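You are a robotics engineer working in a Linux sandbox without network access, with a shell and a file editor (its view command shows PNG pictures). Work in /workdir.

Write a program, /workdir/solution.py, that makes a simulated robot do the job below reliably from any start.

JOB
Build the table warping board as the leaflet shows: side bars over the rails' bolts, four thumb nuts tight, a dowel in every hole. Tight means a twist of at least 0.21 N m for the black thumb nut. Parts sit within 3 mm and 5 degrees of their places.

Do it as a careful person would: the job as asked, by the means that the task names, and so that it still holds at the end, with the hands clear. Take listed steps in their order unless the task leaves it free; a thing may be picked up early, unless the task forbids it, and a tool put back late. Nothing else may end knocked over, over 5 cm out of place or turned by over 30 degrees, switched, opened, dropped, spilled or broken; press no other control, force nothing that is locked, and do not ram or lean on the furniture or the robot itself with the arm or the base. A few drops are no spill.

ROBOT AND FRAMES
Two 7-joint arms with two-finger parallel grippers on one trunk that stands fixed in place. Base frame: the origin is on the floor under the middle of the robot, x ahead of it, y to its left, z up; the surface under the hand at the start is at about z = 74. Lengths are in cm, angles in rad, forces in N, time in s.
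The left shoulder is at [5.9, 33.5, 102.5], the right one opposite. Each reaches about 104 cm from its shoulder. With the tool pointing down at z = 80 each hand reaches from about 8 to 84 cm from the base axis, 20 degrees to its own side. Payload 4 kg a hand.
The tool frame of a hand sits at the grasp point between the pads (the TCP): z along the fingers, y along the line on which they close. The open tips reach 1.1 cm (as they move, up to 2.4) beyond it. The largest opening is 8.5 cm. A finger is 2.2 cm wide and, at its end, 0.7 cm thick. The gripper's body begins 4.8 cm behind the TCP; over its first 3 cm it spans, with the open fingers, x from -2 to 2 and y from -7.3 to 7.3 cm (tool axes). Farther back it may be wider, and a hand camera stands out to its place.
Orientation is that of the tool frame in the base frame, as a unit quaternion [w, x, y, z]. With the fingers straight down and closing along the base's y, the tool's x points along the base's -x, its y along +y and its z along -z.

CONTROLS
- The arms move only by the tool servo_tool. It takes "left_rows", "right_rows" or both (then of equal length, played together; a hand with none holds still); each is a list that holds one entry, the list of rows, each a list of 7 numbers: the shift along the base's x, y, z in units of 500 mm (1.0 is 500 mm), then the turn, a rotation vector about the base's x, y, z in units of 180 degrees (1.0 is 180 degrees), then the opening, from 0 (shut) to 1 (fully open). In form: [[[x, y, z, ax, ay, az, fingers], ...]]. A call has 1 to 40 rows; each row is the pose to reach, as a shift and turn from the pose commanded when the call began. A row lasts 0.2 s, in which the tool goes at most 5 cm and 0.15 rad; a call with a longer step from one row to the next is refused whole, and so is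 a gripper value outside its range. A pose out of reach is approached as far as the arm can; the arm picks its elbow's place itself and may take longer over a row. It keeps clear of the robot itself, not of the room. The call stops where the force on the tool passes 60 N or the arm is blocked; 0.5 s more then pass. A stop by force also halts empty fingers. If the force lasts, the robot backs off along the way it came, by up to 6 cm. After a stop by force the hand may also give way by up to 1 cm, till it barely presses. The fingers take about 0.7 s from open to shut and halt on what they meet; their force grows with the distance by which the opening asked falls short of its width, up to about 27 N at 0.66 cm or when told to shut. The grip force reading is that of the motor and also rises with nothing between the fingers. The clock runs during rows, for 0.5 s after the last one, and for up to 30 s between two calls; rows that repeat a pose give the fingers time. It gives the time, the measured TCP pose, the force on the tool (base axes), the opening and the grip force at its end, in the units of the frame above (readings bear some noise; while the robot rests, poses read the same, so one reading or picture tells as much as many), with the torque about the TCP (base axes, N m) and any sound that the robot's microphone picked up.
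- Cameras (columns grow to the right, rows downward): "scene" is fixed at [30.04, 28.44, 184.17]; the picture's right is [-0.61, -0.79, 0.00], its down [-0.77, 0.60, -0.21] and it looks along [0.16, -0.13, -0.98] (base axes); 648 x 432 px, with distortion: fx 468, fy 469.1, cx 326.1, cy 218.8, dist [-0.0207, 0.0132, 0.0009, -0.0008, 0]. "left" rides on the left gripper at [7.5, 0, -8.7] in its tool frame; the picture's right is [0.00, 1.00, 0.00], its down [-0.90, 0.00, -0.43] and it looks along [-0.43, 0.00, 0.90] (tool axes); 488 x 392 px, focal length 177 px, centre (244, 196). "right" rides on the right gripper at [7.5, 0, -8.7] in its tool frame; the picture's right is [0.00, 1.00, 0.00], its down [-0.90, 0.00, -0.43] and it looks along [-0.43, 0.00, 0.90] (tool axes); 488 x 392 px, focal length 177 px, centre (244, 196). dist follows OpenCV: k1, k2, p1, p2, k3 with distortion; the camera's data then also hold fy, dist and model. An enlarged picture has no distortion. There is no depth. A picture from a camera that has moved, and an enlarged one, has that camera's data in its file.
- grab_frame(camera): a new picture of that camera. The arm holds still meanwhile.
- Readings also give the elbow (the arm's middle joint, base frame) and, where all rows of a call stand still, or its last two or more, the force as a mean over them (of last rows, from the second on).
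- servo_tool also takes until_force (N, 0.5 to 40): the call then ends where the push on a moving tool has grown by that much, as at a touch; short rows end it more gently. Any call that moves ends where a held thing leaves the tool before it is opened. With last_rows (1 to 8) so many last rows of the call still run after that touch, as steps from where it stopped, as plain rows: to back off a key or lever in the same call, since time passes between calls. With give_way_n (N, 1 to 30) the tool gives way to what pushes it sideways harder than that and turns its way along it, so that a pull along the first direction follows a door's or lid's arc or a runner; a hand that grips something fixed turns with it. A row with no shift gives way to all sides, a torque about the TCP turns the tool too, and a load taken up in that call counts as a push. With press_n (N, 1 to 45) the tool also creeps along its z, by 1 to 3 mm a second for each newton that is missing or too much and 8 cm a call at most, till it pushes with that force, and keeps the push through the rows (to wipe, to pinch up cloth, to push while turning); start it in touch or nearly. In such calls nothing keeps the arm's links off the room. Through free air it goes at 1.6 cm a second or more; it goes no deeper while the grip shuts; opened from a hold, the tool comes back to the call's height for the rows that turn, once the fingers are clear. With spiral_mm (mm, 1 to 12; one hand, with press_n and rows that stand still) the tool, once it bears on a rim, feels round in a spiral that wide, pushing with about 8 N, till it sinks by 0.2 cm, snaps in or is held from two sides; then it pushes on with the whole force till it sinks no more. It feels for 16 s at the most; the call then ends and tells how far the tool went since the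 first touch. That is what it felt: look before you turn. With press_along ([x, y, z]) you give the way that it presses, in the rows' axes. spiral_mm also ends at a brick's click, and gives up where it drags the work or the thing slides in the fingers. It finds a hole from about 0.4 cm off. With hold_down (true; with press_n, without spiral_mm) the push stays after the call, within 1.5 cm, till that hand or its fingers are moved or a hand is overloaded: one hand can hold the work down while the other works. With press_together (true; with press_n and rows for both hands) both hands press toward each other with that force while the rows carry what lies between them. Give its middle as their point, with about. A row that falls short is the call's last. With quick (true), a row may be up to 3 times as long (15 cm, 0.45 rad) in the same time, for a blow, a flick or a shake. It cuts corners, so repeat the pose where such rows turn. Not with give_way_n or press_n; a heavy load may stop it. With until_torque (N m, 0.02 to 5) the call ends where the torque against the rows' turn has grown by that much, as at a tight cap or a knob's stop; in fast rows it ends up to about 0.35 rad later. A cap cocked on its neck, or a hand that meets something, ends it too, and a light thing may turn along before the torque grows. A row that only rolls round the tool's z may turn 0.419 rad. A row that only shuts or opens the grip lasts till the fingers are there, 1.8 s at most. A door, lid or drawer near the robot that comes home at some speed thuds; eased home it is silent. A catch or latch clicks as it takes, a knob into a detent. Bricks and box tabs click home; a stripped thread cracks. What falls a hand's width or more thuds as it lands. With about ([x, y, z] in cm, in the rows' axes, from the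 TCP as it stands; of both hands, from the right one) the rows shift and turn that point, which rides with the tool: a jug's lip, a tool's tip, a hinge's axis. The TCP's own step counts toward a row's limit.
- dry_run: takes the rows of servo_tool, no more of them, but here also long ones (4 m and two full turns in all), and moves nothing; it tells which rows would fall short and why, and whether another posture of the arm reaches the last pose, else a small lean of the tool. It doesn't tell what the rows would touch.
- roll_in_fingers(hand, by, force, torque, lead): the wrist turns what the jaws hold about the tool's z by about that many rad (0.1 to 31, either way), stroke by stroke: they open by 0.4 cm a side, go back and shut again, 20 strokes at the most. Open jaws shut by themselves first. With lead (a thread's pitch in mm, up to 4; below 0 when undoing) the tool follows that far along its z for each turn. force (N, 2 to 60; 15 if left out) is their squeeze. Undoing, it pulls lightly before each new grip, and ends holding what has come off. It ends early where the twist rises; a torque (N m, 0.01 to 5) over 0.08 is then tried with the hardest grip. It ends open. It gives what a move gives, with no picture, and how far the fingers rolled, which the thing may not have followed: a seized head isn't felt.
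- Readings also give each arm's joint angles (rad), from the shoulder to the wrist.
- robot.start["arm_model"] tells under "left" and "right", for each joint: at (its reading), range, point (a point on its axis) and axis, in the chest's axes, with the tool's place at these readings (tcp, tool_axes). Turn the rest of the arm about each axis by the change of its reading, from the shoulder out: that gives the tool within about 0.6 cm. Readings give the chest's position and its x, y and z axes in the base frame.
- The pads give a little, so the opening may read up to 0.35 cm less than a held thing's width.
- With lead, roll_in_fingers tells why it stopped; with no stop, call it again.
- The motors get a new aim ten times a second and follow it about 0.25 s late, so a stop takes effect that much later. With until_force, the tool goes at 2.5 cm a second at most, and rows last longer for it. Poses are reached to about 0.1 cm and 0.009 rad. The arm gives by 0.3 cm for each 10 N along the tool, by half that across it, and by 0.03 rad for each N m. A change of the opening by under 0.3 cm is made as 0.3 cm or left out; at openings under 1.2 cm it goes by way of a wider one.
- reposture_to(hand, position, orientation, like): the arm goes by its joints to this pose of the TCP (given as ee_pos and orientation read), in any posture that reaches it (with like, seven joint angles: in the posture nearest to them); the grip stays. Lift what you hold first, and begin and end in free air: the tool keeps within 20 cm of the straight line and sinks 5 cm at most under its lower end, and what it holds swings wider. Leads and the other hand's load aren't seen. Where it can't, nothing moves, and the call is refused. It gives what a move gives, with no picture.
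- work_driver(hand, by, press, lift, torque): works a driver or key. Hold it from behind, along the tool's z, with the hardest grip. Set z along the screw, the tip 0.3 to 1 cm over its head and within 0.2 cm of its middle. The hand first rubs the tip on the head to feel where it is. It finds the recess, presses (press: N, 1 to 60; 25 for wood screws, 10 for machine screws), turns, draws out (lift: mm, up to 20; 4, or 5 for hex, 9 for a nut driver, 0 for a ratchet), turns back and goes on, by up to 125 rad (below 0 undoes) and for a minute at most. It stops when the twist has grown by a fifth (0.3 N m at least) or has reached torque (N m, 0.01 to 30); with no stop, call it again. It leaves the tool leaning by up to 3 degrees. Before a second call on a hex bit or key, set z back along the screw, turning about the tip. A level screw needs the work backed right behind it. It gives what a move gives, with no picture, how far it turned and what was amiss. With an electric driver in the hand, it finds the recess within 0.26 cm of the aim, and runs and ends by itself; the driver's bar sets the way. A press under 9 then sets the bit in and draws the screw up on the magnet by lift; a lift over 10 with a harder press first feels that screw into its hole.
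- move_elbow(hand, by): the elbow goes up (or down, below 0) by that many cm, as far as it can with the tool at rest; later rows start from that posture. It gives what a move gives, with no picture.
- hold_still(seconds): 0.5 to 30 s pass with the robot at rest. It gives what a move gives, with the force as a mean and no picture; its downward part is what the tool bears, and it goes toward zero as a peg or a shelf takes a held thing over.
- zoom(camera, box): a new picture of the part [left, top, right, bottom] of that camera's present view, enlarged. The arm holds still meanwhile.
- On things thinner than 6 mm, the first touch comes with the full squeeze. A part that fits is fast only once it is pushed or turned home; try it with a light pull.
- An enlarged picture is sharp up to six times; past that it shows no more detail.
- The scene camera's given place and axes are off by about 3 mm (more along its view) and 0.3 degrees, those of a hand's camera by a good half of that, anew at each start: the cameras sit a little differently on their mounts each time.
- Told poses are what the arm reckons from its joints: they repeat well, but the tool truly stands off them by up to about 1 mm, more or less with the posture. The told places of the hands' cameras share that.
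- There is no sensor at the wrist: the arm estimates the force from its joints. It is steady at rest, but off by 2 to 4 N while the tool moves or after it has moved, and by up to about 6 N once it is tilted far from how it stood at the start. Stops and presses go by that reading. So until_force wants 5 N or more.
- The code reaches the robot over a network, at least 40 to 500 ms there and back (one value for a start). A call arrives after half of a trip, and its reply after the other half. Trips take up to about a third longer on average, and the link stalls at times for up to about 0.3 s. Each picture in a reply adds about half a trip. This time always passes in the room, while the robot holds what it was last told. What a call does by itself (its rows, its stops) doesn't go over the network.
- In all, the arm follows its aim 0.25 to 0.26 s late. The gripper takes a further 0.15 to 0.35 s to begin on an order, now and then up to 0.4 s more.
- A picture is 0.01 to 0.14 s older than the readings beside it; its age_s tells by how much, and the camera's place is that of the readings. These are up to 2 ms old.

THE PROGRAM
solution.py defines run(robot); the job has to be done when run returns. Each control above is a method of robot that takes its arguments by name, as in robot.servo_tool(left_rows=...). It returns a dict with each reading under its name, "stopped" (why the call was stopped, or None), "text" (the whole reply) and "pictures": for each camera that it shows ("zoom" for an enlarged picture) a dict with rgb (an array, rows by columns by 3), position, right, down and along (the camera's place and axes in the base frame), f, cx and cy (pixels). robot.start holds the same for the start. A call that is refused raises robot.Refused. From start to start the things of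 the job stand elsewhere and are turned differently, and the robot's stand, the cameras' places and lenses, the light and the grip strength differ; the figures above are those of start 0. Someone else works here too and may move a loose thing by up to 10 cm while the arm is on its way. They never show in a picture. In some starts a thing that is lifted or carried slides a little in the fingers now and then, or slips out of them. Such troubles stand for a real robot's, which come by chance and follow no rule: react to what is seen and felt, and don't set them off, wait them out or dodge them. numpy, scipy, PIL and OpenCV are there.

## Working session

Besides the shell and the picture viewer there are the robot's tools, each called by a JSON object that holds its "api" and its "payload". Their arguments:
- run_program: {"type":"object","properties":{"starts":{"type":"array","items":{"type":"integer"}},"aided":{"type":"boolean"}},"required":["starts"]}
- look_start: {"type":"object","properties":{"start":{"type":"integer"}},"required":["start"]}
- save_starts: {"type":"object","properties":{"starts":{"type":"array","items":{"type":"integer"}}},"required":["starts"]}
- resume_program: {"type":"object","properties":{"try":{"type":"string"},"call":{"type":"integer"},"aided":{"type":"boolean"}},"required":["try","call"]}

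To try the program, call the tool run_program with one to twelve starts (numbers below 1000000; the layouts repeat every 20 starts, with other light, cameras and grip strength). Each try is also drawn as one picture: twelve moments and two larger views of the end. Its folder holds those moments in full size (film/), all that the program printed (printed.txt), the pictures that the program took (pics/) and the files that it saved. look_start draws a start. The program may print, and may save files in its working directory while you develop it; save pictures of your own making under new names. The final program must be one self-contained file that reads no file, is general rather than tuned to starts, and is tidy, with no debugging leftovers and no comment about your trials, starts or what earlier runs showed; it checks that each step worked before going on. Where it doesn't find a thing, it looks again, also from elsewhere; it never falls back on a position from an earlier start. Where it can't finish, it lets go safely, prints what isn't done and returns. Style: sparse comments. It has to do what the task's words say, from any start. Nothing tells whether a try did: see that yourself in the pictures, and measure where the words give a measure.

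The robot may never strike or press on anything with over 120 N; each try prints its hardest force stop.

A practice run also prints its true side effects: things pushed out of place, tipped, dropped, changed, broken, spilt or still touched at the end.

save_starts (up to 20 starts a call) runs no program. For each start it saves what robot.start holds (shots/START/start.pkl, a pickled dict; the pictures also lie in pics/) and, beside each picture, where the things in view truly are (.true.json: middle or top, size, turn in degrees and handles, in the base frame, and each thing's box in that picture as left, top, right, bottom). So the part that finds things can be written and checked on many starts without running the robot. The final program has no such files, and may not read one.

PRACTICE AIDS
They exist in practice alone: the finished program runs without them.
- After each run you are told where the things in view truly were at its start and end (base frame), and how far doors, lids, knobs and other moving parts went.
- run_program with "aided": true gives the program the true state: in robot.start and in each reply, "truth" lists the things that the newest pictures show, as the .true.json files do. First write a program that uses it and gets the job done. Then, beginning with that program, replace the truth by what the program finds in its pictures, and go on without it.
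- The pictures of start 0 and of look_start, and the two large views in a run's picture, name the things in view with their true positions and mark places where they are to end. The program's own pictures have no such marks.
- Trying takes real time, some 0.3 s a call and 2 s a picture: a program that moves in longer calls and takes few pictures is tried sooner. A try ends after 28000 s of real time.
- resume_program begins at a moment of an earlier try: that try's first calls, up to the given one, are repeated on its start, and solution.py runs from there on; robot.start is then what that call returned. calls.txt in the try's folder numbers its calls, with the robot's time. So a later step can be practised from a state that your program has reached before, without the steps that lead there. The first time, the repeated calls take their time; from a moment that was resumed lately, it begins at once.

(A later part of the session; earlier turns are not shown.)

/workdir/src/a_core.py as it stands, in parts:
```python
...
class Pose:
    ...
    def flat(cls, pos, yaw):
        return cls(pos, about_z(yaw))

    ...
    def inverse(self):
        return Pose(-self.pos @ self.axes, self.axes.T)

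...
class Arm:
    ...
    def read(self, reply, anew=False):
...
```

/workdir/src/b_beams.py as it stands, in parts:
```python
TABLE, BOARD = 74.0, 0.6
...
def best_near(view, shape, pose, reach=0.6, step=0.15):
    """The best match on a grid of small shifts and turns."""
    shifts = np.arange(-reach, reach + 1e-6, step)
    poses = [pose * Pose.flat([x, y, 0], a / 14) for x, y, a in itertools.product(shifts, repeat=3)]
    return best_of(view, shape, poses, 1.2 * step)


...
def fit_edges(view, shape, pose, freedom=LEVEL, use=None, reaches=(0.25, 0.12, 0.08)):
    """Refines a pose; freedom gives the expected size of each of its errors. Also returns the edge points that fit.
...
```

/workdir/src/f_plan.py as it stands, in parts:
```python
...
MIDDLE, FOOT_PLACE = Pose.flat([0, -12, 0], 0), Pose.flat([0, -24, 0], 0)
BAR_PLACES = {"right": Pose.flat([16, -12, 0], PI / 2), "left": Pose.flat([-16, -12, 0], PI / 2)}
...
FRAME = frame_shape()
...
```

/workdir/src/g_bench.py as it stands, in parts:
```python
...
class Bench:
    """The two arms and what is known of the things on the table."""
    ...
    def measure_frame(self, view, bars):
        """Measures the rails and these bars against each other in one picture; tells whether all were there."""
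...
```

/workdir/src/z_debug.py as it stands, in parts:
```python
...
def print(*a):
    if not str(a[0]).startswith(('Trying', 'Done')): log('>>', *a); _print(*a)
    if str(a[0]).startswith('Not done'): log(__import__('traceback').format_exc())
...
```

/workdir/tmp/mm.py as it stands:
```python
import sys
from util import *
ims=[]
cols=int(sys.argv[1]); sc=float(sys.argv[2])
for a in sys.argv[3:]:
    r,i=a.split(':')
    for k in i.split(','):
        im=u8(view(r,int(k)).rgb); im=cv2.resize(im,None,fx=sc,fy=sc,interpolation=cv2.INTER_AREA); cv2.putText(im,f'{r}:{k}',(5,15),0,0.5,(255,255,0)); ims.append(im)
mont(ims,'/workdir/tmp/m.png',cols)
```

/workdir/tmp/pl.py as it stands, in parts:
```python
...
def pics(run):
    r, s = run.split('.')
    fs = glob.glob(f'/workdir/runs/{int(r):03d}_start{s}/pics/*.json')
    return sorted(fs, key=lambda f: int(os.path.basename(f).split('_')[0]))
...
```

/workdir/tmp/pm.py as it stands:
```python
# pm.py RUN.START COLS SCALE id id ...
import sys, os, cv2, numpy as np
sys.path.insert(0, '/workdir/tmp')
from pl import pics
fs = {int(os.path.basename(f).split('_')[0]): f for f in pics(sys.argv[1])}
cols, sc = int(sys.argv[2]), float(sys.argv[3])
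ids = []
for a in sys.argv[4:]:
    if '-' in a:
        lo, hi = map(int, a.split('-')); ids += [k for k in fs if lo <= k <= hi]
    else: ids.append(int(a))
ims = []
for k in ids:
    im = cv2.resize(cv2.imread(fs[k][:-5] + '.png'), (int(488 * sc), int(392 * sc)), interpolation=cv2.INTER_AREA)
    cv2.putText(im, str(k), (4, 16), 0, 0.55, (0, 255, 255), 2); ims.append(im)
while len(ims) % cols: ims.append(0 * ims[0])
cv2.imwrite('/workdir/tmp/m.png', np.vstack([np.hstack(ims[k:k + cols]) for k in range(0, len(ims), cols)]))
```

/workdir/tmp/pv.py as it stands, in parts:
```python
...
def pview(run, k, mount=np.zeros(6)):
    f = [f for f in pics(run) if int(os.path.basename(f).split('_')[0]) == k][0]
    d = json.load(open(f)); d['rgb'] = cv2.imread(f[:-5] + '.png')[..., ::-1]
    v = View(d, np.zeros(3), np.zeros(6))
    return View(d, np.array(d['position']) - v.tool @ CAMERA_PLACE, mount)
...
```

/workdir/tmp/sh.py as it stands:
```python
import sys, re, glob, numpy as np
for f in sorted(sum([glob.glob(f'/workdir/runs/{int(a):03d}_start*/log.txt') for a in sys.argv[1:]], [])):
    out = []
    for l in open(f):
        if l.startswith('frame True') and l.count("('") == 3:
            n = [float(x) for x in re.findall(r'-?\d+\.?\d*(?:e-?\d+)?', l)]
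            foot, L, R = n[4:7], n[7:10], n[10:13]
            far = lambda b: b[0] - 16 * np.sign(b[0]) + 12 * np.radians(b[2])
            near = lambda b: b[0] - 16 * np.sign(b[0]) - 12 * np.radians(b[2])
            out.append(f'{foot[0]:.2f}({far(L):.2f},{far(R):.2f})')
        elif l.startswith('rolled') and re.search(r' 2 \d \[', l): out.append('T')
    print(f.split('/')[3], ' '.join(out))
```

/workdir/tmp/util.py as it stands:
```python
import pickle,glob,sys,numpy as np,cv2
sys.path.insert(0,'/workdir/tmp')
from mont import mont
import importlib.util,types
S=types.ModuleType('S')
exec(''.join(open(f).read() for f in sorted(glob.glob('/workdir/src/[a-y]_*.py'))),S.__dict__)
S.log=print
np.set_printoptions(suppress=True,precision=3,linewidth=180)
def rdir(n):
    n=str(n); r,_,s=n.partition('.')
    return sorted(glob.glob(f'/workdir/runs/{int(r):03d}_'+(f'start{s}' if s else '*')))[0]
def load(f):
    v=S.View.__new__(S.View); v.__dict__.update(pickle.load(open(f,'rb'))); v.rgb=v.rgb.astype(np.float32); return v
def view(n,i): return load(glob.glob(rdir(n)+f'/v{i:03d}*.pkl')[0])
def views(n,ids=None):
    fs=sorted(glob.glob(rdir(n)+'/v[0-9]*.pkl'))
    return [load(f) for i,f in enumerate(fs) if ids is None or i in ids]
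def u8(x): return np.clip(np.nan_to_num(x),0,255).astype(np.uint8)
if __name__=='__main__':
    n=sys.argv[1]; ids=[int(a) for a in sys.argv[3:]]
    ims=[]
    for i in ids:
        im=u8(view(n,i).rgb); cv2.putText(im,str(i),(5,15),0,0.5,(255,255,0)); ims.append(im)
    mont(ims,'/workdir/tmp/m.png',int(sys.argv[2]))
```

View /workdir/runs/059_start1002/film.png

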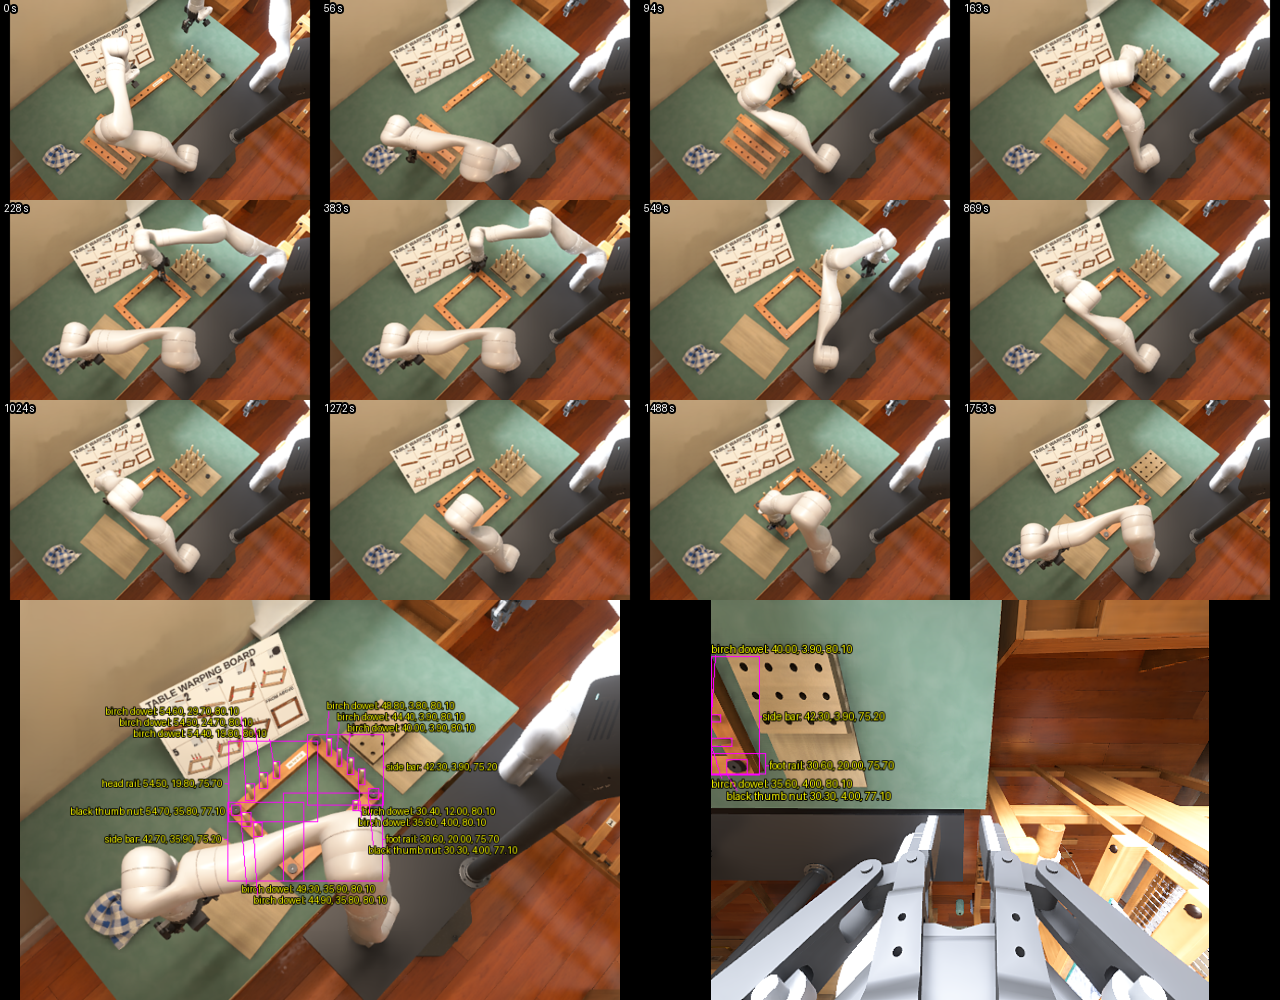

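```bash
cd /workdir && cat > tmp/ends.py <<'E'
import sys, glob, cv2, numpy as np, os
rows=[]
ds=sorted(glob.glob(f'/workdir/runs/{int(sys.argv[1]):03d}_start*'))
lo,hi=int(sys.argv[2]),int(sys.argv[3])
for d in ds[lo:hi]:
    fs=sorted(glob.glob(d+'/pics/*_zoom.png'),key=lambda f:int(os.path.basename(f).split('_')[0]))[-12:]
    ims=[cv2.resize(cv2.imread(f),(366,294),interpolation=cv2.INTER_AREA) for f in fs[1::3]]
    e=cv2.imread(sorted(glob.glob(d+'/film/11_*'))[0]); e=cv2.resize(e,(441,294),interpolation=cv2.INTER_AREA)
    im=np.hstack(ims+[e]); cv2.putText(im,d.split('start')[1],(4,18),0,0.7,(0,255,255),2); rows.append(im)
cv2.imwrite('/workdir/tmp/m.png' if len(sys.argv)<5 else sys.argv[4],np.vstack(rows))
E
python3 tmp/ends.py 59 0 5 tmp/m.png; python3 tmp/ends.py 59 5 10 tmp/m2.png
cat > tmp/shear.py <<'E'
import sys, numpy as np
for l in sys.stdin:
    v=l.split()
    if not v: continue
    n=v[0]; h,f,a,b=np.array(v[1:],float).reshape(4,2)
    u=(b-a)/np.linalg.norm(b-a); w=np.array([u[1],-u[0]])
    print(n,'shear %.2f'%((f-h)@u),'gap %.2f'%((h-f)@w),'bars %.2f'%np.linalg.norm(b-a), 'barmid %.2f'%(((a+b)/2-h)@u))
E
python3 tmp/shear.py <<'E'
1000 59.0 15.6 35.1 15.7 46.9 -0.3 47.1 31.6
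1001 49.5 9.2 25.6 9.6 37.2 -6.5 37.8 25.4
1002 54.5 19.8 30.6 20.0 42.3 3.9 42.7 35.9
1003 57.5 15.7 33.6 15.6 45.6 -0.4 45.6 31.6
1004 56.3 11.8 32.4 13.8 42.9 -3.1 45.7 28.7
1005 53.9 22.4 29.9 22.6 41.7 6.6 42.1 38.5
1006 59.6 12.4 35.6 12.6 47.5 -3.5 47.7 28.5
1007 52.2 10.4 28.2 11.1 39.6 -5.2 40.8 26.7
1008 54.6 25.3 30.7 25.7 42.3 9.5 43.0 41.6
1009 59.2 14.3 35.2 14.3 47.0 -1.7 47.4 30.3
E
```

```text
1000 shear -0.05 gap 23.90 bars 31.90 barmid -0.03
1001 shear -0.05 gap 23.90 bars 31.91 barmid 0.02
1002 shear -0.10 gap 23.90 bars 32.00 barmid -0.05
1003 shear -0.10 gap 23.90 bars 32.00 barmid -0.10
1004 shear -0.10 gap 23.98 bars 31.92 barmid -0.06
1005 shear -0.10 gap 24.00 bars 31.90 barmid -0.00
1006 shear 0.05 gap 24.00 bars 32.00 barmid 0.02
1007 shear -0.20 gap 24.01 bars 31.92 barmid -0.10
1008 shear -0.12 gap 23.90 bars 32.11 barmid -0.01
1009 shear -0.30 gap 24.00 bars 32.00 barmid -0.15
```

View /workdir/tmp/m.png

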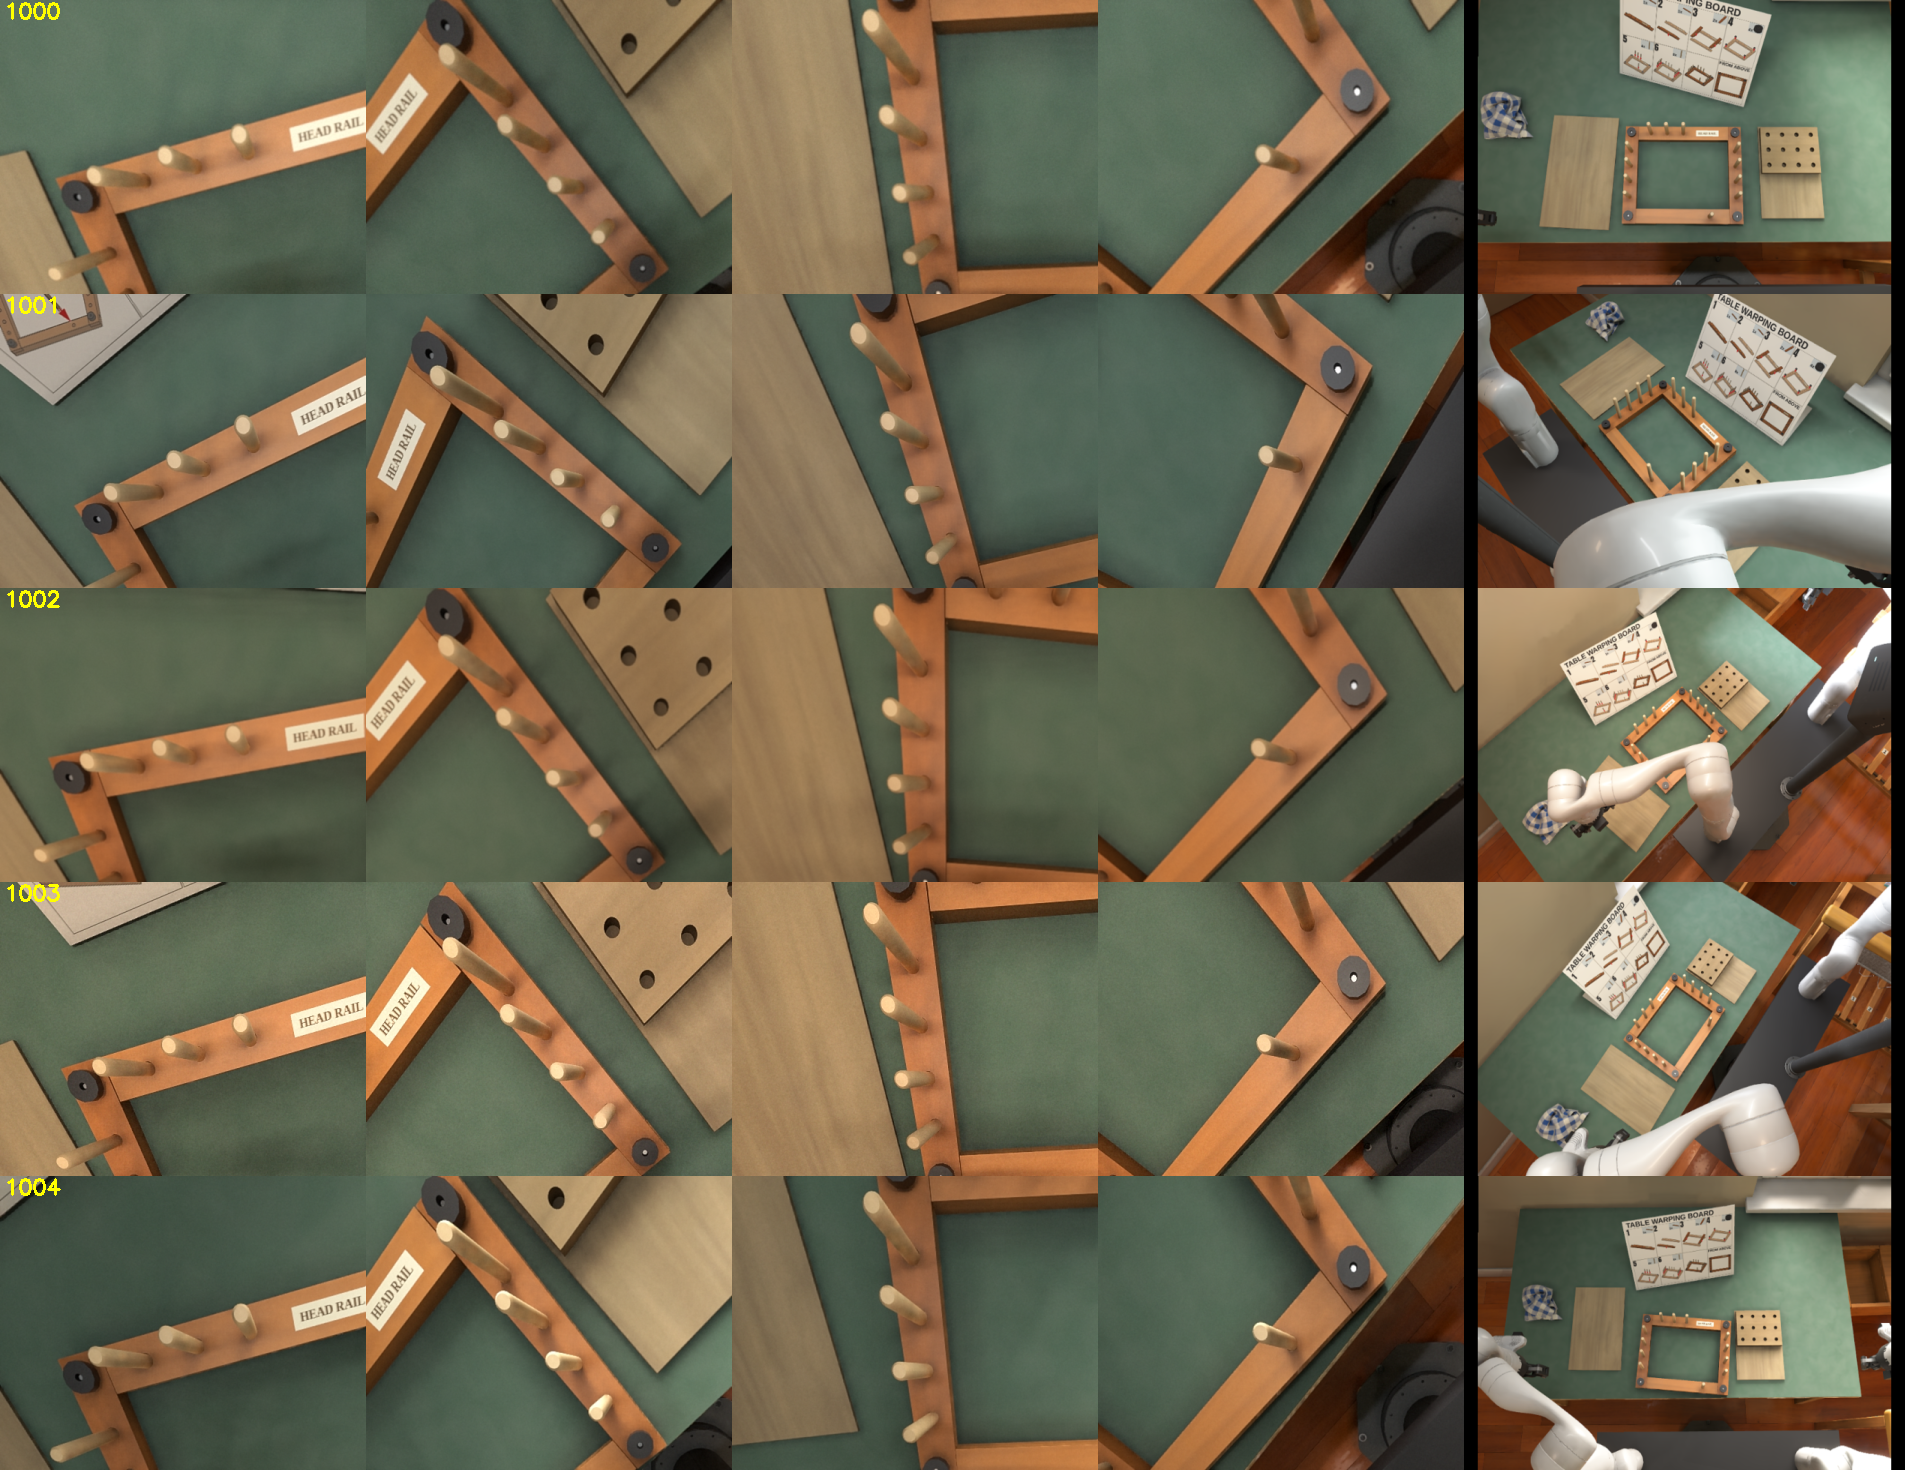

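View /workdir/tmp/m2.png

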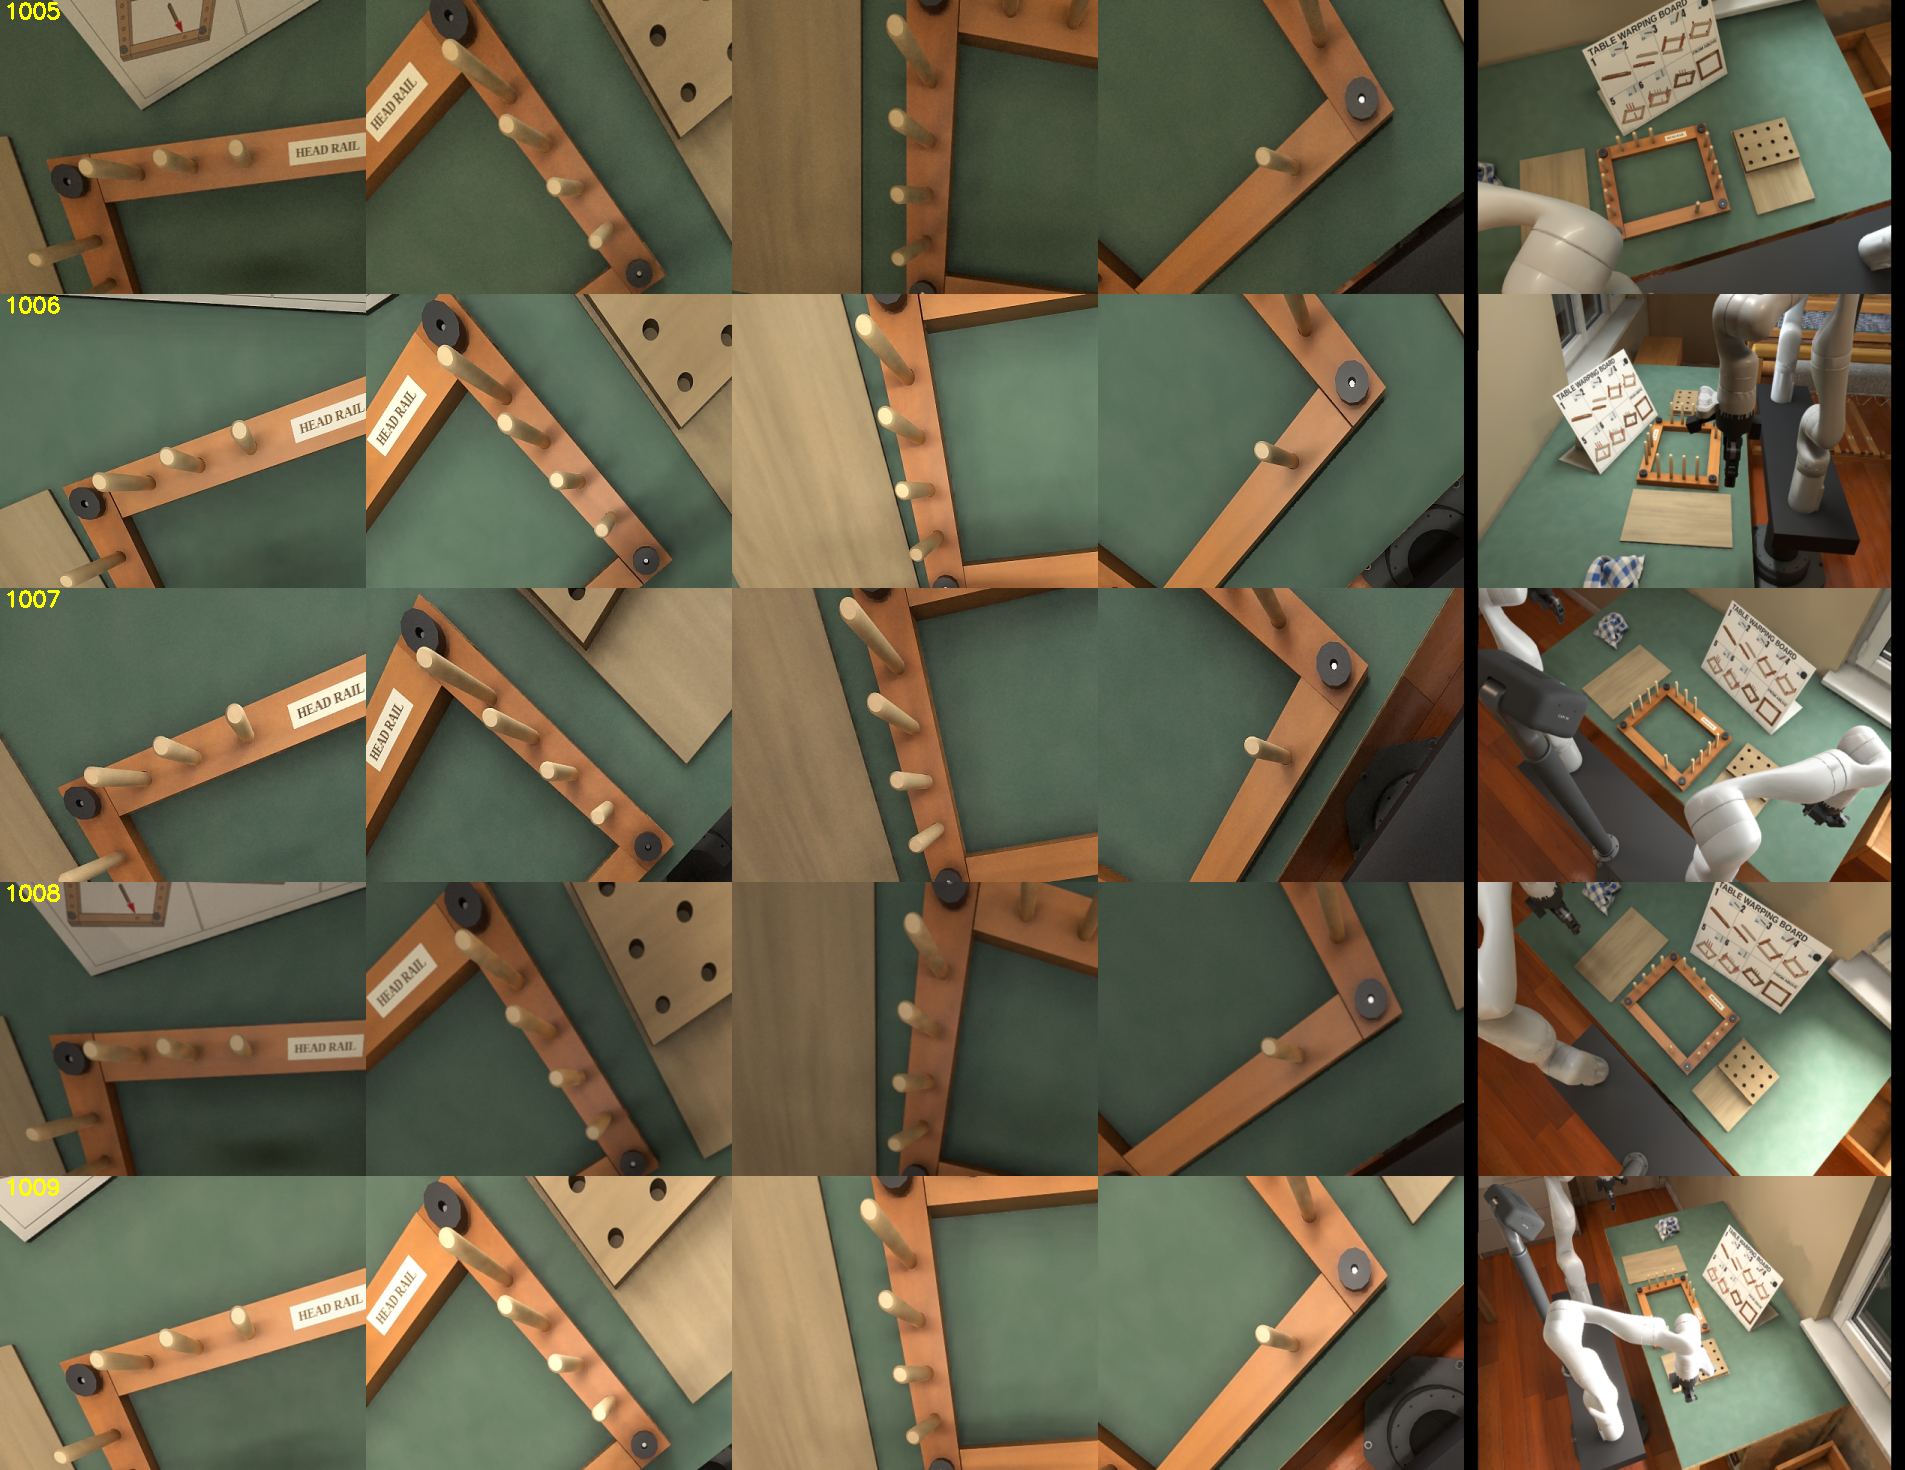

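```bash
cd /workdir && python3 tmp/sh.py 49 50 53 | cut -c1-250; cat tmp/pv.py tmp/pl.py; cat runs/059_start1009/pics/$(ls runs/059_start1009/pics | grep json | sed -n 100p)
```

```text
049_start414 0.08(0.06,0.11) 0.08(0.06,0.10) T 0.06(0.15,0.06) T -0.13(-0.19,-0.06) T -0.03(-0.07,0.06) -0.01(-0.07,0.06) T -0.07(-0.07,-0.14) T -0.07(-0.07,-0.13) T
049_start457 0.04(0.07,0.08) 0.04(0.08,0.07) T 0.10(0.20,0.08) T -0.15(-0.19,-0.08) T -0.17(-0.08,-0.12) -0.19(-0.10,-0.13) T -0.11(-0.09,-0.16) T -0.10(-0.08,-0.04) T
049_start493 -0.04(0.00,-0.07) -0.02(0.02,-0.06) T -0.05(0.04,-0.14) -0.04(0.04,-0.12) T 0.02(0.06,-0.05) T 0.02(0.05,-0.02) T
049_start520 -0.04(-0.03,-0.03) -0.04(-0.04,-0.04) T -0.06(0.03,-0.13) -0.05(0.05,-0.12) T -0.02(0.03,-0.01) T -0.02(0.04,-0.06) T
050_start438 0.13(0.16,0.12) 0.13(0.16,0.12) T 0.12(0.20,0.11) T 0.09(0.02,0.06) 0.07(0.01,0.06) T 0.02(0.01,-0.06) T 0.01(0.02,-0.06) T
050_start442 -0.09(-0.16,-0.09) -0.07(-0.14,-0.07) T -0.03(0.05,-0.08) -0.02(0.04,-0.07) T -0.02(0.06,-0.03) T -0.00(0.06,-0.01) T
050_start444 0.06(0.08,0.10) 0.07(0.08,0.11) T 0.05(0.14,-0.03) T -0.01(0.06,-0.03) -0.04(0.05,-0.05) T 0.09(0.05,0.01) T 0.10(0.05,0.08) T
050_start450 -0.05(-0.10,-0.05) -0.04(-0.10,-0.04) T 0.04(0.12,-0.02) 0.02(0.10,-0.01) T 0.03(0.10,0.04) T 0.03(0.10,0.05) T
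050_start491 -0.02(-0.02,-0.02) -0.03(-0.03,-0.03) T -0.07(0.01,-0.08) -0.05(0.02,-0.08) T -0.01(0.01,0.01) T -0.01(0.01,0.04) T
050_start503 -0.10(0.00,-0.13) -0.11(-0.02,-0.13) T -0.07(0.02,-0.12) -0.08(0.01,-0.11) T 0.04(0.03,-0.04) T 0.02(0.02,-0.00) T
050_start516 0.07(0.13,-0.01) 0.06(0.13,-0.02) T 0.16(0.22,0.10) T -0.04(0.02,-0.10) -0.05(0.03,-0.10) T 0.02(0.02,-0.09) T 0.04(0.03,-0.01) T
050_start537 -0.01(0.05,0.04) -0.00(0.06,0.05) T 0.29(0.38,0.24) T -0.17(-0.08,-0.12) -0.17(-0.08,-0.11) T -0.11(-0.08,-0.19) T -0.10(-0.08,-0.12) T
053_start400 0.20(0.14,0.22) -0.05(0.03,0.02) -0.04(0.04,-0.01) T -0.02(0.06,-0.06) -0.03(0.05,-0.06) T -0.01(0.05,-0.09) T -0.01(0.05,-0.08) 0.01(0.07,-0.08) -0.01(0.04,-0.07) -0.02(0.05,-0.08) -0.00(0.06,-0.09) -0.01(0.05,-0.08) T
053_start473 -0.01(-0.02,0.05) -0.01(-0.03,0.05) -0.01(-0.03,0.05) T 0.13(0.21,0.05) T -0.00(0.08,-0.08) -0.01(0.09,-0.08) T 0.03(0.08,-0.03) T 0.02(0.09,0.02) T
053_start498 0.07(0.02,-0.02) 0.08(0.03,-0.01) T 0.15(0.19,0.04) T -0.01(-0.12,0.03) -0.01(-0.12,0.03) T -0.09(-0.11,-0.18) T -0.08(-0.10,-0.07) T
053_start499 0.02(0.00,0.07) 0.03(0.01,0.07) T 0.22(0.18,0.24) T -0.16(-0.07,-0.14) -0.17(-0.07,-0.15) T -0.02(-0.09,-0.09) T -0.04(-0.08,-0.04) -0.02(-0.08,-0.04) -0.03(-0.08,-0.03) -0.01(-0.06,-0.03) T
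053_start507 0.05(0.05,0.01) 0.10(0.06,-0.00) 0.06(0.05,0.01) T 0.26(0.22,0.24) T -0.18(-0.09,-0.17) -0.16(-0.09,-0.18) T -0.03(-0.10,-0.08) T -0.05(-0.11,0.00) T
053_start533 -0.15(-0.15,-0.24) -0.18(-0.16,-0.21) T -0.13(-0.03,-0.18) -0.13(-0.01,-0.19) -0.12(-0.02,-0.19) T 0.05(-0.02,-0.04) 0.06(-0.02,-0.04) T 0.07(-0.02,-0.04) T
053_start535 -0.08(-0.03,-0.02) -0.09(-0.04,-0.01) -0.08(-0.04,-0.02) T -0.07(0.02,-0.06) -0.06(0.03,-0.05) T 0.04(0.04,-0.04) T 0.05(0.04,0.06) T
053_start539 0.13(0.06,0.18) 0.12(0.07,0.18) T 0.08(0.16,0.06) T -0.19(-0.13,-0.17) -0.18(-0.12,-0.15) T -0.06(-0.13,-0.09) -0.06(-0.13,-0.09) -0.07(-0.14,-0.09) T -0.05(-0.12,-0.06) T
import sys, os, json, cv2, numpy as np, glob
sys.path.insert(0, '/workdir/tmp')
from pl import pics
np.set_printoptions(suppress=True, precision=2, linewidth=200)
def log(*a): print(*a)
exec(''.join(open(f).read() for f in sorted(glob.glob('/workdir/src/[a-y]_*.py'))))
def pview(run, k, mount=np.zeros(6)):
    f = [f for f in pics(run) if int(os.path.basename(f).split('_')[0]) == k][0]
    d = json.load(open(f)); d['rgb'] = cv2.imread(f[:-5] + '.png')[..., ::-1]
    v = View(d, np.zeros(3), np.zeros(6))
    return View(d, np.array(d['position']) - v.tool @ CAMERA_PLACE, mount)
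def draw(v, pts, col=(255, 0, 255), im=None):
    im = np.ascontiguousarray(v.rgb.astype(np.uint8)[..., ::-1]) if im is None else im
    for p in v.project(np.reshape(pts, (-1, 3))): cv2.circle(im, tuple(int(c) for c in p), 2, col, -1)
    return im
import sys, glob, json, re, os
import numpy as np
def pics(run):
    r, s = run.split('.')
    fs = glob.glob(f'/workdir/runs/{int(r):03d}_start{s}/pics/*.json')
    return sorted(fs, key=lambda f: int(os.path.basename(f).split('_')[0]))
if __name__ == '__main__':
    a, b = int(sys.argv[2]), int(sys.argv[3])
    for f in pics(sys.argv[1]):
        n = int(os.path.basename(f).split('_')[0])
        if a <= n <= b:
            d = json.load(open(f))
            print(os.path.basename(f)[:-5], np.round(d['position'], 1).tolist(), round(d['f']), end=' | ')
{"position": [61.61, 30.27, 102.48], "right": [-0.0571, -0.9984, 0.0005], "down": [-0.9008, 0.0517, 0.4312], "along": [-0.4306, 0.0242, -0.9022], "f": 927.7, "cx": 241.4, "cy": 563.7, "age_s": 0.044}
```

```bash
cd /workdir && cat > tmp/fm.py <<'E'
import sys
exec(open('/workdir/tmp/pv.py').read())
def log(*a): pass
def measure(view, mid):
    pose = mid
    for reach, step in ((3.0, 0.3), (0.6, 0.15)): pose = best_near(view, FRAME, pose, reach, step)
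    pose, inl = fit_edges(view, FRAME, pose, reaches=(0.3, 0.2))
    if inl[FRAME.groups < 0].mean() < 0.65: return None
    head = pose * MIDDLE.inverse()
    b = Bench.__new__(Bench); b.beams = {'head': head, 'foot': head * FOOT_PLACE, **{k: head * p for k, p in BAR_PLACES.items()}}
    if not b.measure_frame(view, BAR_PLACES): return None
    h = b.beams['head'].inverse()
    f, R, L = (h * b.beams[k] for k in ('foot', 'right', 'left'))
    far = lambda p, x: min(p([[-12,0,0],[12,0,0]]), key=lambda e: e[1])[0] - x
    return '%.2f,%.2f(%.2f,%.2f)' % (f.pos[0], f.pos[1] + 24, far(R, 16), far(L, -16))
def go(arg):
    run, x, y, yaw = arg
    mid = Pose.flat([x, y, TABLE], np.radians(yaw)) * MIDDLE
    out = []
    for f in pics(run):
        d = json.load(open(f)); k = int(os.path.basename(f).split('_')[0])
        if 'zoom' in f and 108 < d['position'][2] < 114 and 300 < d['f'] < 480 and abs(d['right'][0]) < 0.2 and abs(d['position'][1] - mid.pos[1]) < 2:
            try: r = measure(pview(run, k), mid)
            except Exception as e: r = None
            if r: out.append(f'{k}:{r}')
    return run + ' ' + ' '.join(out)
if __name__ == '__main__':
    from multiprocessing import Pool
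    A = [(v[0], *map(float, v[1:])) for v in map(str.split, sys.stdin) if v]
    for l in Pool(4).map(go, A): print(l)
E
cat > tmp/e59.txt <<'E'
59.1000 59.0 15.6 -90
59.1001 49.5 9.2 -91
59.1002 54.5 19.8 -91
59.1003 57.5 15.7 -90
59.1004 56.3 11.8 -95
59.1005 53.9 22.4 -90
59.1006 59.6 12.4 -90
59.1007 52.2 10.4 -92
59.1008 54.6 25.3 -91
59.1009 59.2 14.3 -90
E
time python3 tmp/fm.py < tmp/e59.txt
```

```text
59.1000 136:-0.14,-0.03(-0.18,-0.21) 146:-0.00,0.00(-0.05,-0.13) 176:-0.00,0.01(-0.07,-0.14) 241:0.34,-0.11(0.27,0.31) 261:-0.12,0.06(-0.04,-0.09) 263:-0.11,0.05(-0.02,-0.10) 328:0.02,0.06(-0.04,-0.07) 383:0.03,0.04(-0.02,0.04) 460:0.03,0.05(-0.02,0.03)
59.1001 201:0.01,-0.03(0.07,0.05) 230:0.02,-0.03(0.07,0.03) 291:0.13,0.06(0.21,0.11) 311:-0.08,0.07(-0.01,-0.08) 313:-0.07,0.07(-0.00,-0.08) 372:0.02,0.08(-0.00,-0.09) 430:-0.01,0.10(-0.01,-0.01) 489:0.01,0.09(-0.01,-0.03)
59.1002 146:-0.00,-0.02(0.01,-0.10) 177:0.00,-0.01(0.01,-0.09) 241:0.03,-0.00(0.09,-0.04) 243:0.03,-0.01(0.09,-0.04) 300:0.13,0.09(0.08,0.08) 357:0.14,0.08(0.08,0.14) 424:0.13,0.09(0.08,0.14)
59.1003 145:0.06,0.01(0.09,0.03) 175:0.06,0.03(0.08,0.05) 194:0.06,0.02(0.09,0.05) 261:0.07,0.02(0.17,0.02) 280:-0.24,0.07(-0.19,-0.19) 300:-0.05,0.09(0.03,-0.04) 302:-0.05,0.08(0.04,-0.04) 371:0.08,0.07(0.03,-0.00) 427:0.09,0.07(0.04,0.09) 494:0.09,0.07(0.03,0.10)
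59.1004 171:0.06,0.02(0.01,-0.01) 201:0.06,0.02(-0.00,-0.00) 264:-0.08,-0.02(-0.02,-0.12) 266:-0.09,-0.02(-0.03,-0.12) 326:-0.01,0.02(-0.02,-0.07) 385:-0.02,0.03(-0.03,0.02) 405:-0.01,0.02(-0.03,0.01) 471:-0.01,0.01(-0.03,0.01)
59.1005 152:-0.07,-0.04(-0.07,-0.03) 184:-0.07,-0.04(-0.06,-0.03) 267:0.04,-0.05(-0.02,0.10) 269:0.05,-0.07(-0.00,0.10) 326:0.04,0.05(-0.01,0.04) 384:0.05,0.03(-0.01,0.02) 446:0.06,0.04(-0.00,0.03)
59.1006 144:0.01,0.02(-0.04,0.02) 174:0.02,0.03(-0.05,0.03) 239:0.16,0.09(0.24,0.13) 259:-0.09,0.06(-0.02,-0.06) 261:-0.08,0.06(-0.01,-0.06) 321:-0.05,0.05(-0.02,-0.13) 377:-0.04,0.05(-0.01,-0.00) 444:-0.06,0.06(-0.02,-0.01)
59.1007 203:-0.01,0.02(-0.00,-0.04) 473:0.14,0.04(0.08,0.15)
59.1008 182:0.05,0.00(0.04,-0.04) 211:0.03,0.01(0.04,-0.05) 282:0.05,0.01(0.07,-0.03) 284:0.05,0.01(0.08,-0.04) 355:0.06,0.12(0.07,-0.02) 413:0.06,0.12(0.09,-0.01) 494:0.07,0.12(0.08,-0.01)
59.1009 218:0.01,-0.00(0.09,0.02) 247:0.05,-0.01(0.13,0.05) 312:0.15,-0.10(0.10,0.17) 315:0.15,-0.10(0.09,0.17) 373:0.08,0.05(0.10,0.03) 429:0.10,0.04(0.12,0.05) 494:0.08,0.03(0.11,0.05)
real	0m55.966s
user	1m36.178s
sys	0m10.889s
```

```bash
cd /workdir && python3 tmp/pl.py 59.1007 20 110 | tr '|' '\n' | cut -c1-70 | paste - - - | cut -c1-200; echo; python3 tmp/pl.py 59.1009 20 120 | tr '|' '\n' | cut -c1-70 | paste - - - | cut -c1-200
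```

```text
020_zoom [44.5, -27.3, 113.5] 376 	 022_zoom [39.8, -14.1, 113.5] 375 	 024_zoom [54.0, -21.9, 113.6] 378 
 027_zoom [48.0, -30.6, 113.5] 370 	 029_zoom [44.7, -17.0, 113.5] 370 	 031_zoom [48.2, -22.7, 116.7] 518 
 032_zoom [48.1, -22.7, 116.7] 518 	 033_zoom [48.1, -22.7, 116.7] 729 	 034_zoom [48.1, -22.7, 116.7] 729 
 038_zoom [45.9, 49.1, 102.3] 368 	 041_zoom [51.2, 44.3, 110.4] 593 	 043_zoom [59.2, 46.2, 98.6] 516 
 045_zoom [42.5, 42.3, 102.9] 471 	 048_zoom [44.4, 48.8, 100.3] 542 	 050_zoom [42.9, 52.3, 102.2] 629 
 053_zoom [47.3, 33.4, 102.2] 495 	 055_zoom [47.2, 37.2, 100.4] 555 	 058_zoom [57.2, 8.8, 101.7] 292 
 060_zoom [57.0, 8.6, 101.2] 292 	 063_zoom [45.4, 42.2, 102.3] 294 	 067_zoom [48.0, 5.3, 89.0] 383 
 071_zoom [57.1, 8.7, 101.3] 294 	 073_zoom [38.8, 3.8, 89.0] 376 	 079_zoom [52.0, 3.5, 88.2] 291 
 088_zoom [57.9, 11.0, 101.3] 294 	 091_zoom [45.4, 41.9, 101.9] 294 	 093_zoom [52.6, 35.5, 89.5] 370 
 101_zoom [28.2, 3.4, 88.2] 290 	 	

020_zoom [44.4, -27.2, 113.6] 375 	 022_zoom [39.7, -14.0, 113.6] 377 	 025_zoom [56.3, -16.9, 113.6] 389 
 027_zoom [50.8, -26.1, 113.6] 375 	 029_zoom [46.6, -12.8, 113.6] 374 	 032_zoom [59.5, -16.2, 113.6] 388 
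 034_zoom [54.1, -25.4, 113.6] 374 	 037_zoom [49.8, -12.1, 113.6] 374 	 039_zoom [53.7, -17.6, 116.8] 517 
 040_zoom [53.7, -17.6, 116.8] 518 	 041_zoom [53.7, -17.6, 116.8] 729 	 042_zoom [53.7, -17.6, 116.8] 730 
 046_zoom [49.0, 61.4, 101.4] 368 	 049_zoom [54.0, 58.0, 109.7] 640 	 051_zoom [61.3, 61.7, 98.0] 560 
 053_zoom [46.1, 54.0, 102.2] 505 	 056_zoom [46.4, 60.8, 99.6] 565 	 058_zoom [44.1, 63.8, 101.5] 649 
 061_zoom [52.9, 46.4, 101.5] 475 	 063_zoom [51.8, 50.1, 99.6] 599 	 066_zoom [64.6, 8.5, 101.0] 291 
 068_zoom [65.0, 8.5, 101.1] 292 	 071_zoom [48.2, 47.4, 101.4] 292 	 075_zoom [56.3, 4.3, 88.9] 394 
 079_zoom [64.9, 8.5, 101.2] 292 	 081_left [65.5, 15.1, 116.8] 177 	 084_zoom [56.8, 12.2, 101.2] 292 
 086_zoom [47.9, 8.6, 88.8] 386 	 092_zoom [59.5, 7.0, 88.1] 290 	 102_zoom [65.5, 14.5, 101.2] 295 
 104_zoom [48.3, 47.4, 101.7] 294 	 107_zoom [55.5, 41.0, 89.4] 368 	 114_zoom [35.6, 7.1, 88.2] 290 
 		
```

```bash
cd /workdir && python3 tmp/mm.py 4 0.75 59.1007:58,60,67,71,73,79,88 2>/dev/null || (python3 tmp/pm.py 59.1007 4 0.75 58 67 71 73 && cp tmp/m.png tmp/m2.png && python3 tmp/pm.py 59.1009 6 0.5 68 75 79 81 84 86 && python3 -c "
import cv2,numpy as np
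a,b=cv2.imread('tmp/m2.png'),cv2.imread('tmp/m.png');w=min(a.shape[1],b.shape[1]);cv2.imwrite('tmp/m.png',np.vstack([a[:,:w],b[:,:w]]))")
```

```text
(no output)
```

View /workdir/tmp/m.png

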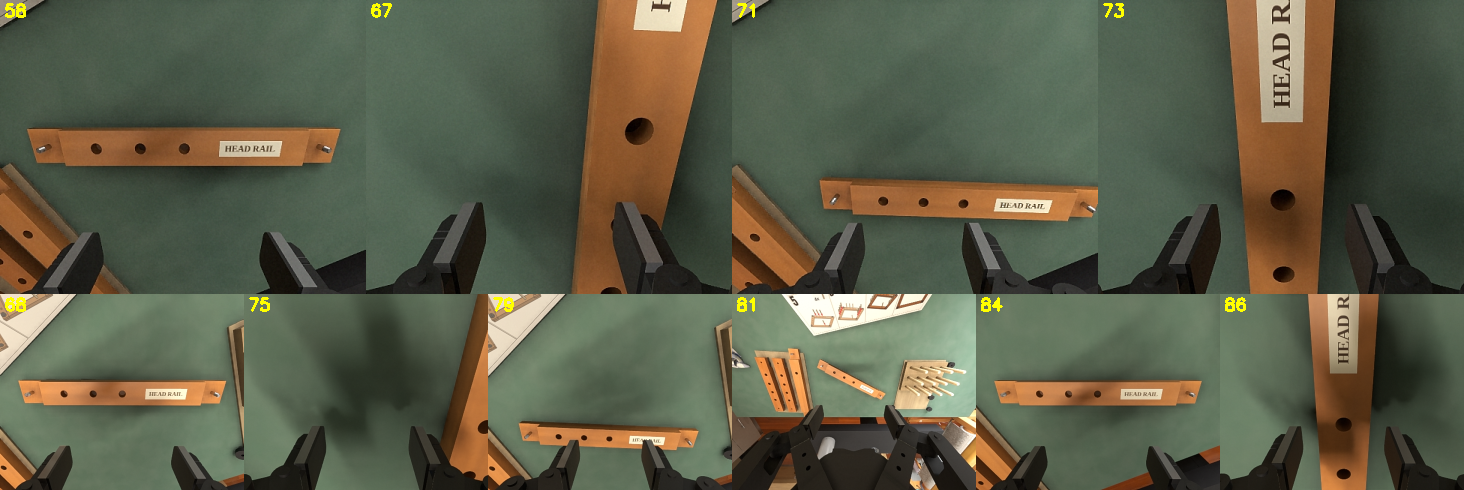

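```bash
cd /workdir && grep -n roll_in runs/059_start1004/calls.txt | awk '{printf "%s@%s ", $1, $2}' | cut -c1-900; echo; python3 tmp/pl.py 59.1004 300 480 | tr '|' '\n' | cut -c1-70 | paste - - - - | cut -c1-200; echo; python3 tmp/pl.py 59.1003 170 260 | tr '|' '\n' | cut -c1-70 | paste - - - - | cut -c1-200
```

```text
196:196@427.8 198:198@454.1 200:200@480.5 202:202@506.9 204:204@532.4 206:206@558.4 208:208@585.0 210:210@607.4 212:212@623.4 252:252@723.5 254:254@749.7 256:256@775.3 258:258@801.2 260:260@826.6 262:262@852.5 264:264@878.4 266:266@900.3 268:268@916.5 306:306@1009.1 308:308@1034.9 310:310@1060.7 312:312@1086.7 314:314@1113.0 316:316@1139.3 318:318@1164.7 320:320@1187.6 322:322@1217.0 338:338@1283.9 340:340@1320.9 342:342@1337.4 381:381@1427.8 384:384@1450.0 387:387@1472.3 390:390@1494.0 393:393@1515.4 396:396@1536.8 399:399@1558.5 402:402@1586.5 404:404@1605.3 

321_zoom [35.0, -0.1, 102.4] 927 	 323_zoom [26.1, -1.6, 102.4] 1064 	 326_zoom [49.6, 14.5, 112.3] 350 	 328_zoom [36.5, -11.5, 100.2] 934 
 330_zoom [40.6, -4.7, 100.2] 1064 	 331_zoom [40.6, -4.7, 100.2] 623 	 333_zoom [39.3, -16.2, 89.3] 1062 	 341_zoom [63.3, 30.2, 90.3] 676 
 347_zoom [65.1, 30.1, 88.7] 960 	 351_zoom [59.7, 30.4, 102.5] 929 	 353_zoom [52.4, 35.9, 102.5] 1014 	 380_zoom [62.5, 30.6, 116.8] 518 
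 381_zoom [62.5, 30.6, 116.8] 517 	 382_zoom [62.5, 30.6, 116.8] 729 	 383_zoom [62.5, 30.6, 116.8] 728 	 385_zoom [49.7, 14.6, 112.3] 351 
 387_zoom [59.6, 27.4, 102.5] 928 	 389_zoom [52.5, 32.9, 102.4] 1026 	 401_zoom [59.6, 27.5, 102.5] 935 	 403_zoom [52.5, 32.9, 102.5] 1037 
 405_zoom [48.3, 12.5, 112.3] 353 	 409_zoom [35.5, -20.2, 100.0] 983 	 411_zoom [28.0, -15.8, 100.0] 1062 	 412_zoom [28.0, -15.8, 100.0] 629 
 416_zoom [39.6, -21.2, 89.8] 1064 	 424_zoom [39.3, 29.1, 90.6] 690 	 428_zoom [41.3, 28.8, 88.8] 974 	 432_zoom [35.8, 29.6, 102.5] 934 
 434_zoom [28.6, 35.1, 102.5] 1014 	 467_zoom [35.8, 29.6, 102.5] 933 	 469_zoom [28.4, 35.1, 102.5] 1035 	 471_zoom [48.3, 12.5, 112.3] 351 
 474_zoom [59.8, -15.8, 113.5] 387 	 476_zoom [54.4, -24.9, 113.6] 374 	 478_zoom [50.0, -11.6, 113.6] 374 	 

170_zoom [49.7, -24.2, 113.4] 377 	 172_zoom [44.7, -11.1, 113.4] 378 	 175_zoom [49.6, 15.4, 112.1] 349 	 179_zoom [35.6, -29.4, 100.1] 936 
 181_zoom [28.1, -24.7, 100.1] 1063 	 182_zoom [28.1, -24.7, 100.1] 565 	 184_zoom [40.9, -28.9, 88.5] 1064 	 187_zoom [39.5, -29.8, 116.8] 521 
 188_zoom [39.5, -29.8, 116.8] 520 	 189_zoom [39.5, -29.8, 116.8] 732 	 190_zoom [39.5, -29.9, 116.8] 730 	 194_zoom [49.5, 15.6, 112.2] 351 
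 197_zoom [38.1, -39.2, 100.0] 937 	 199_zoom [30.6, -33.7, 100.1] 1023 	 200_zoom [30.7, -33.7, 100.0] 639 	 203_zoom [43.5, -40.2, 88.5] 1062 
 211_zoom [62.4, 2.5, 90.1] 681 	 215_zoom [63.9, 3.5, 88.4] 995 	 219_zoom [59.3, 0.6, 102.3] 942 	 221_zoom [52.2, 4.7, 102.4] 1062 
 255_zoom [59.2, 0.5, 102.4] 943 	 257_zoom [52.0, 4.7, 102.3] 1063 	 	
```

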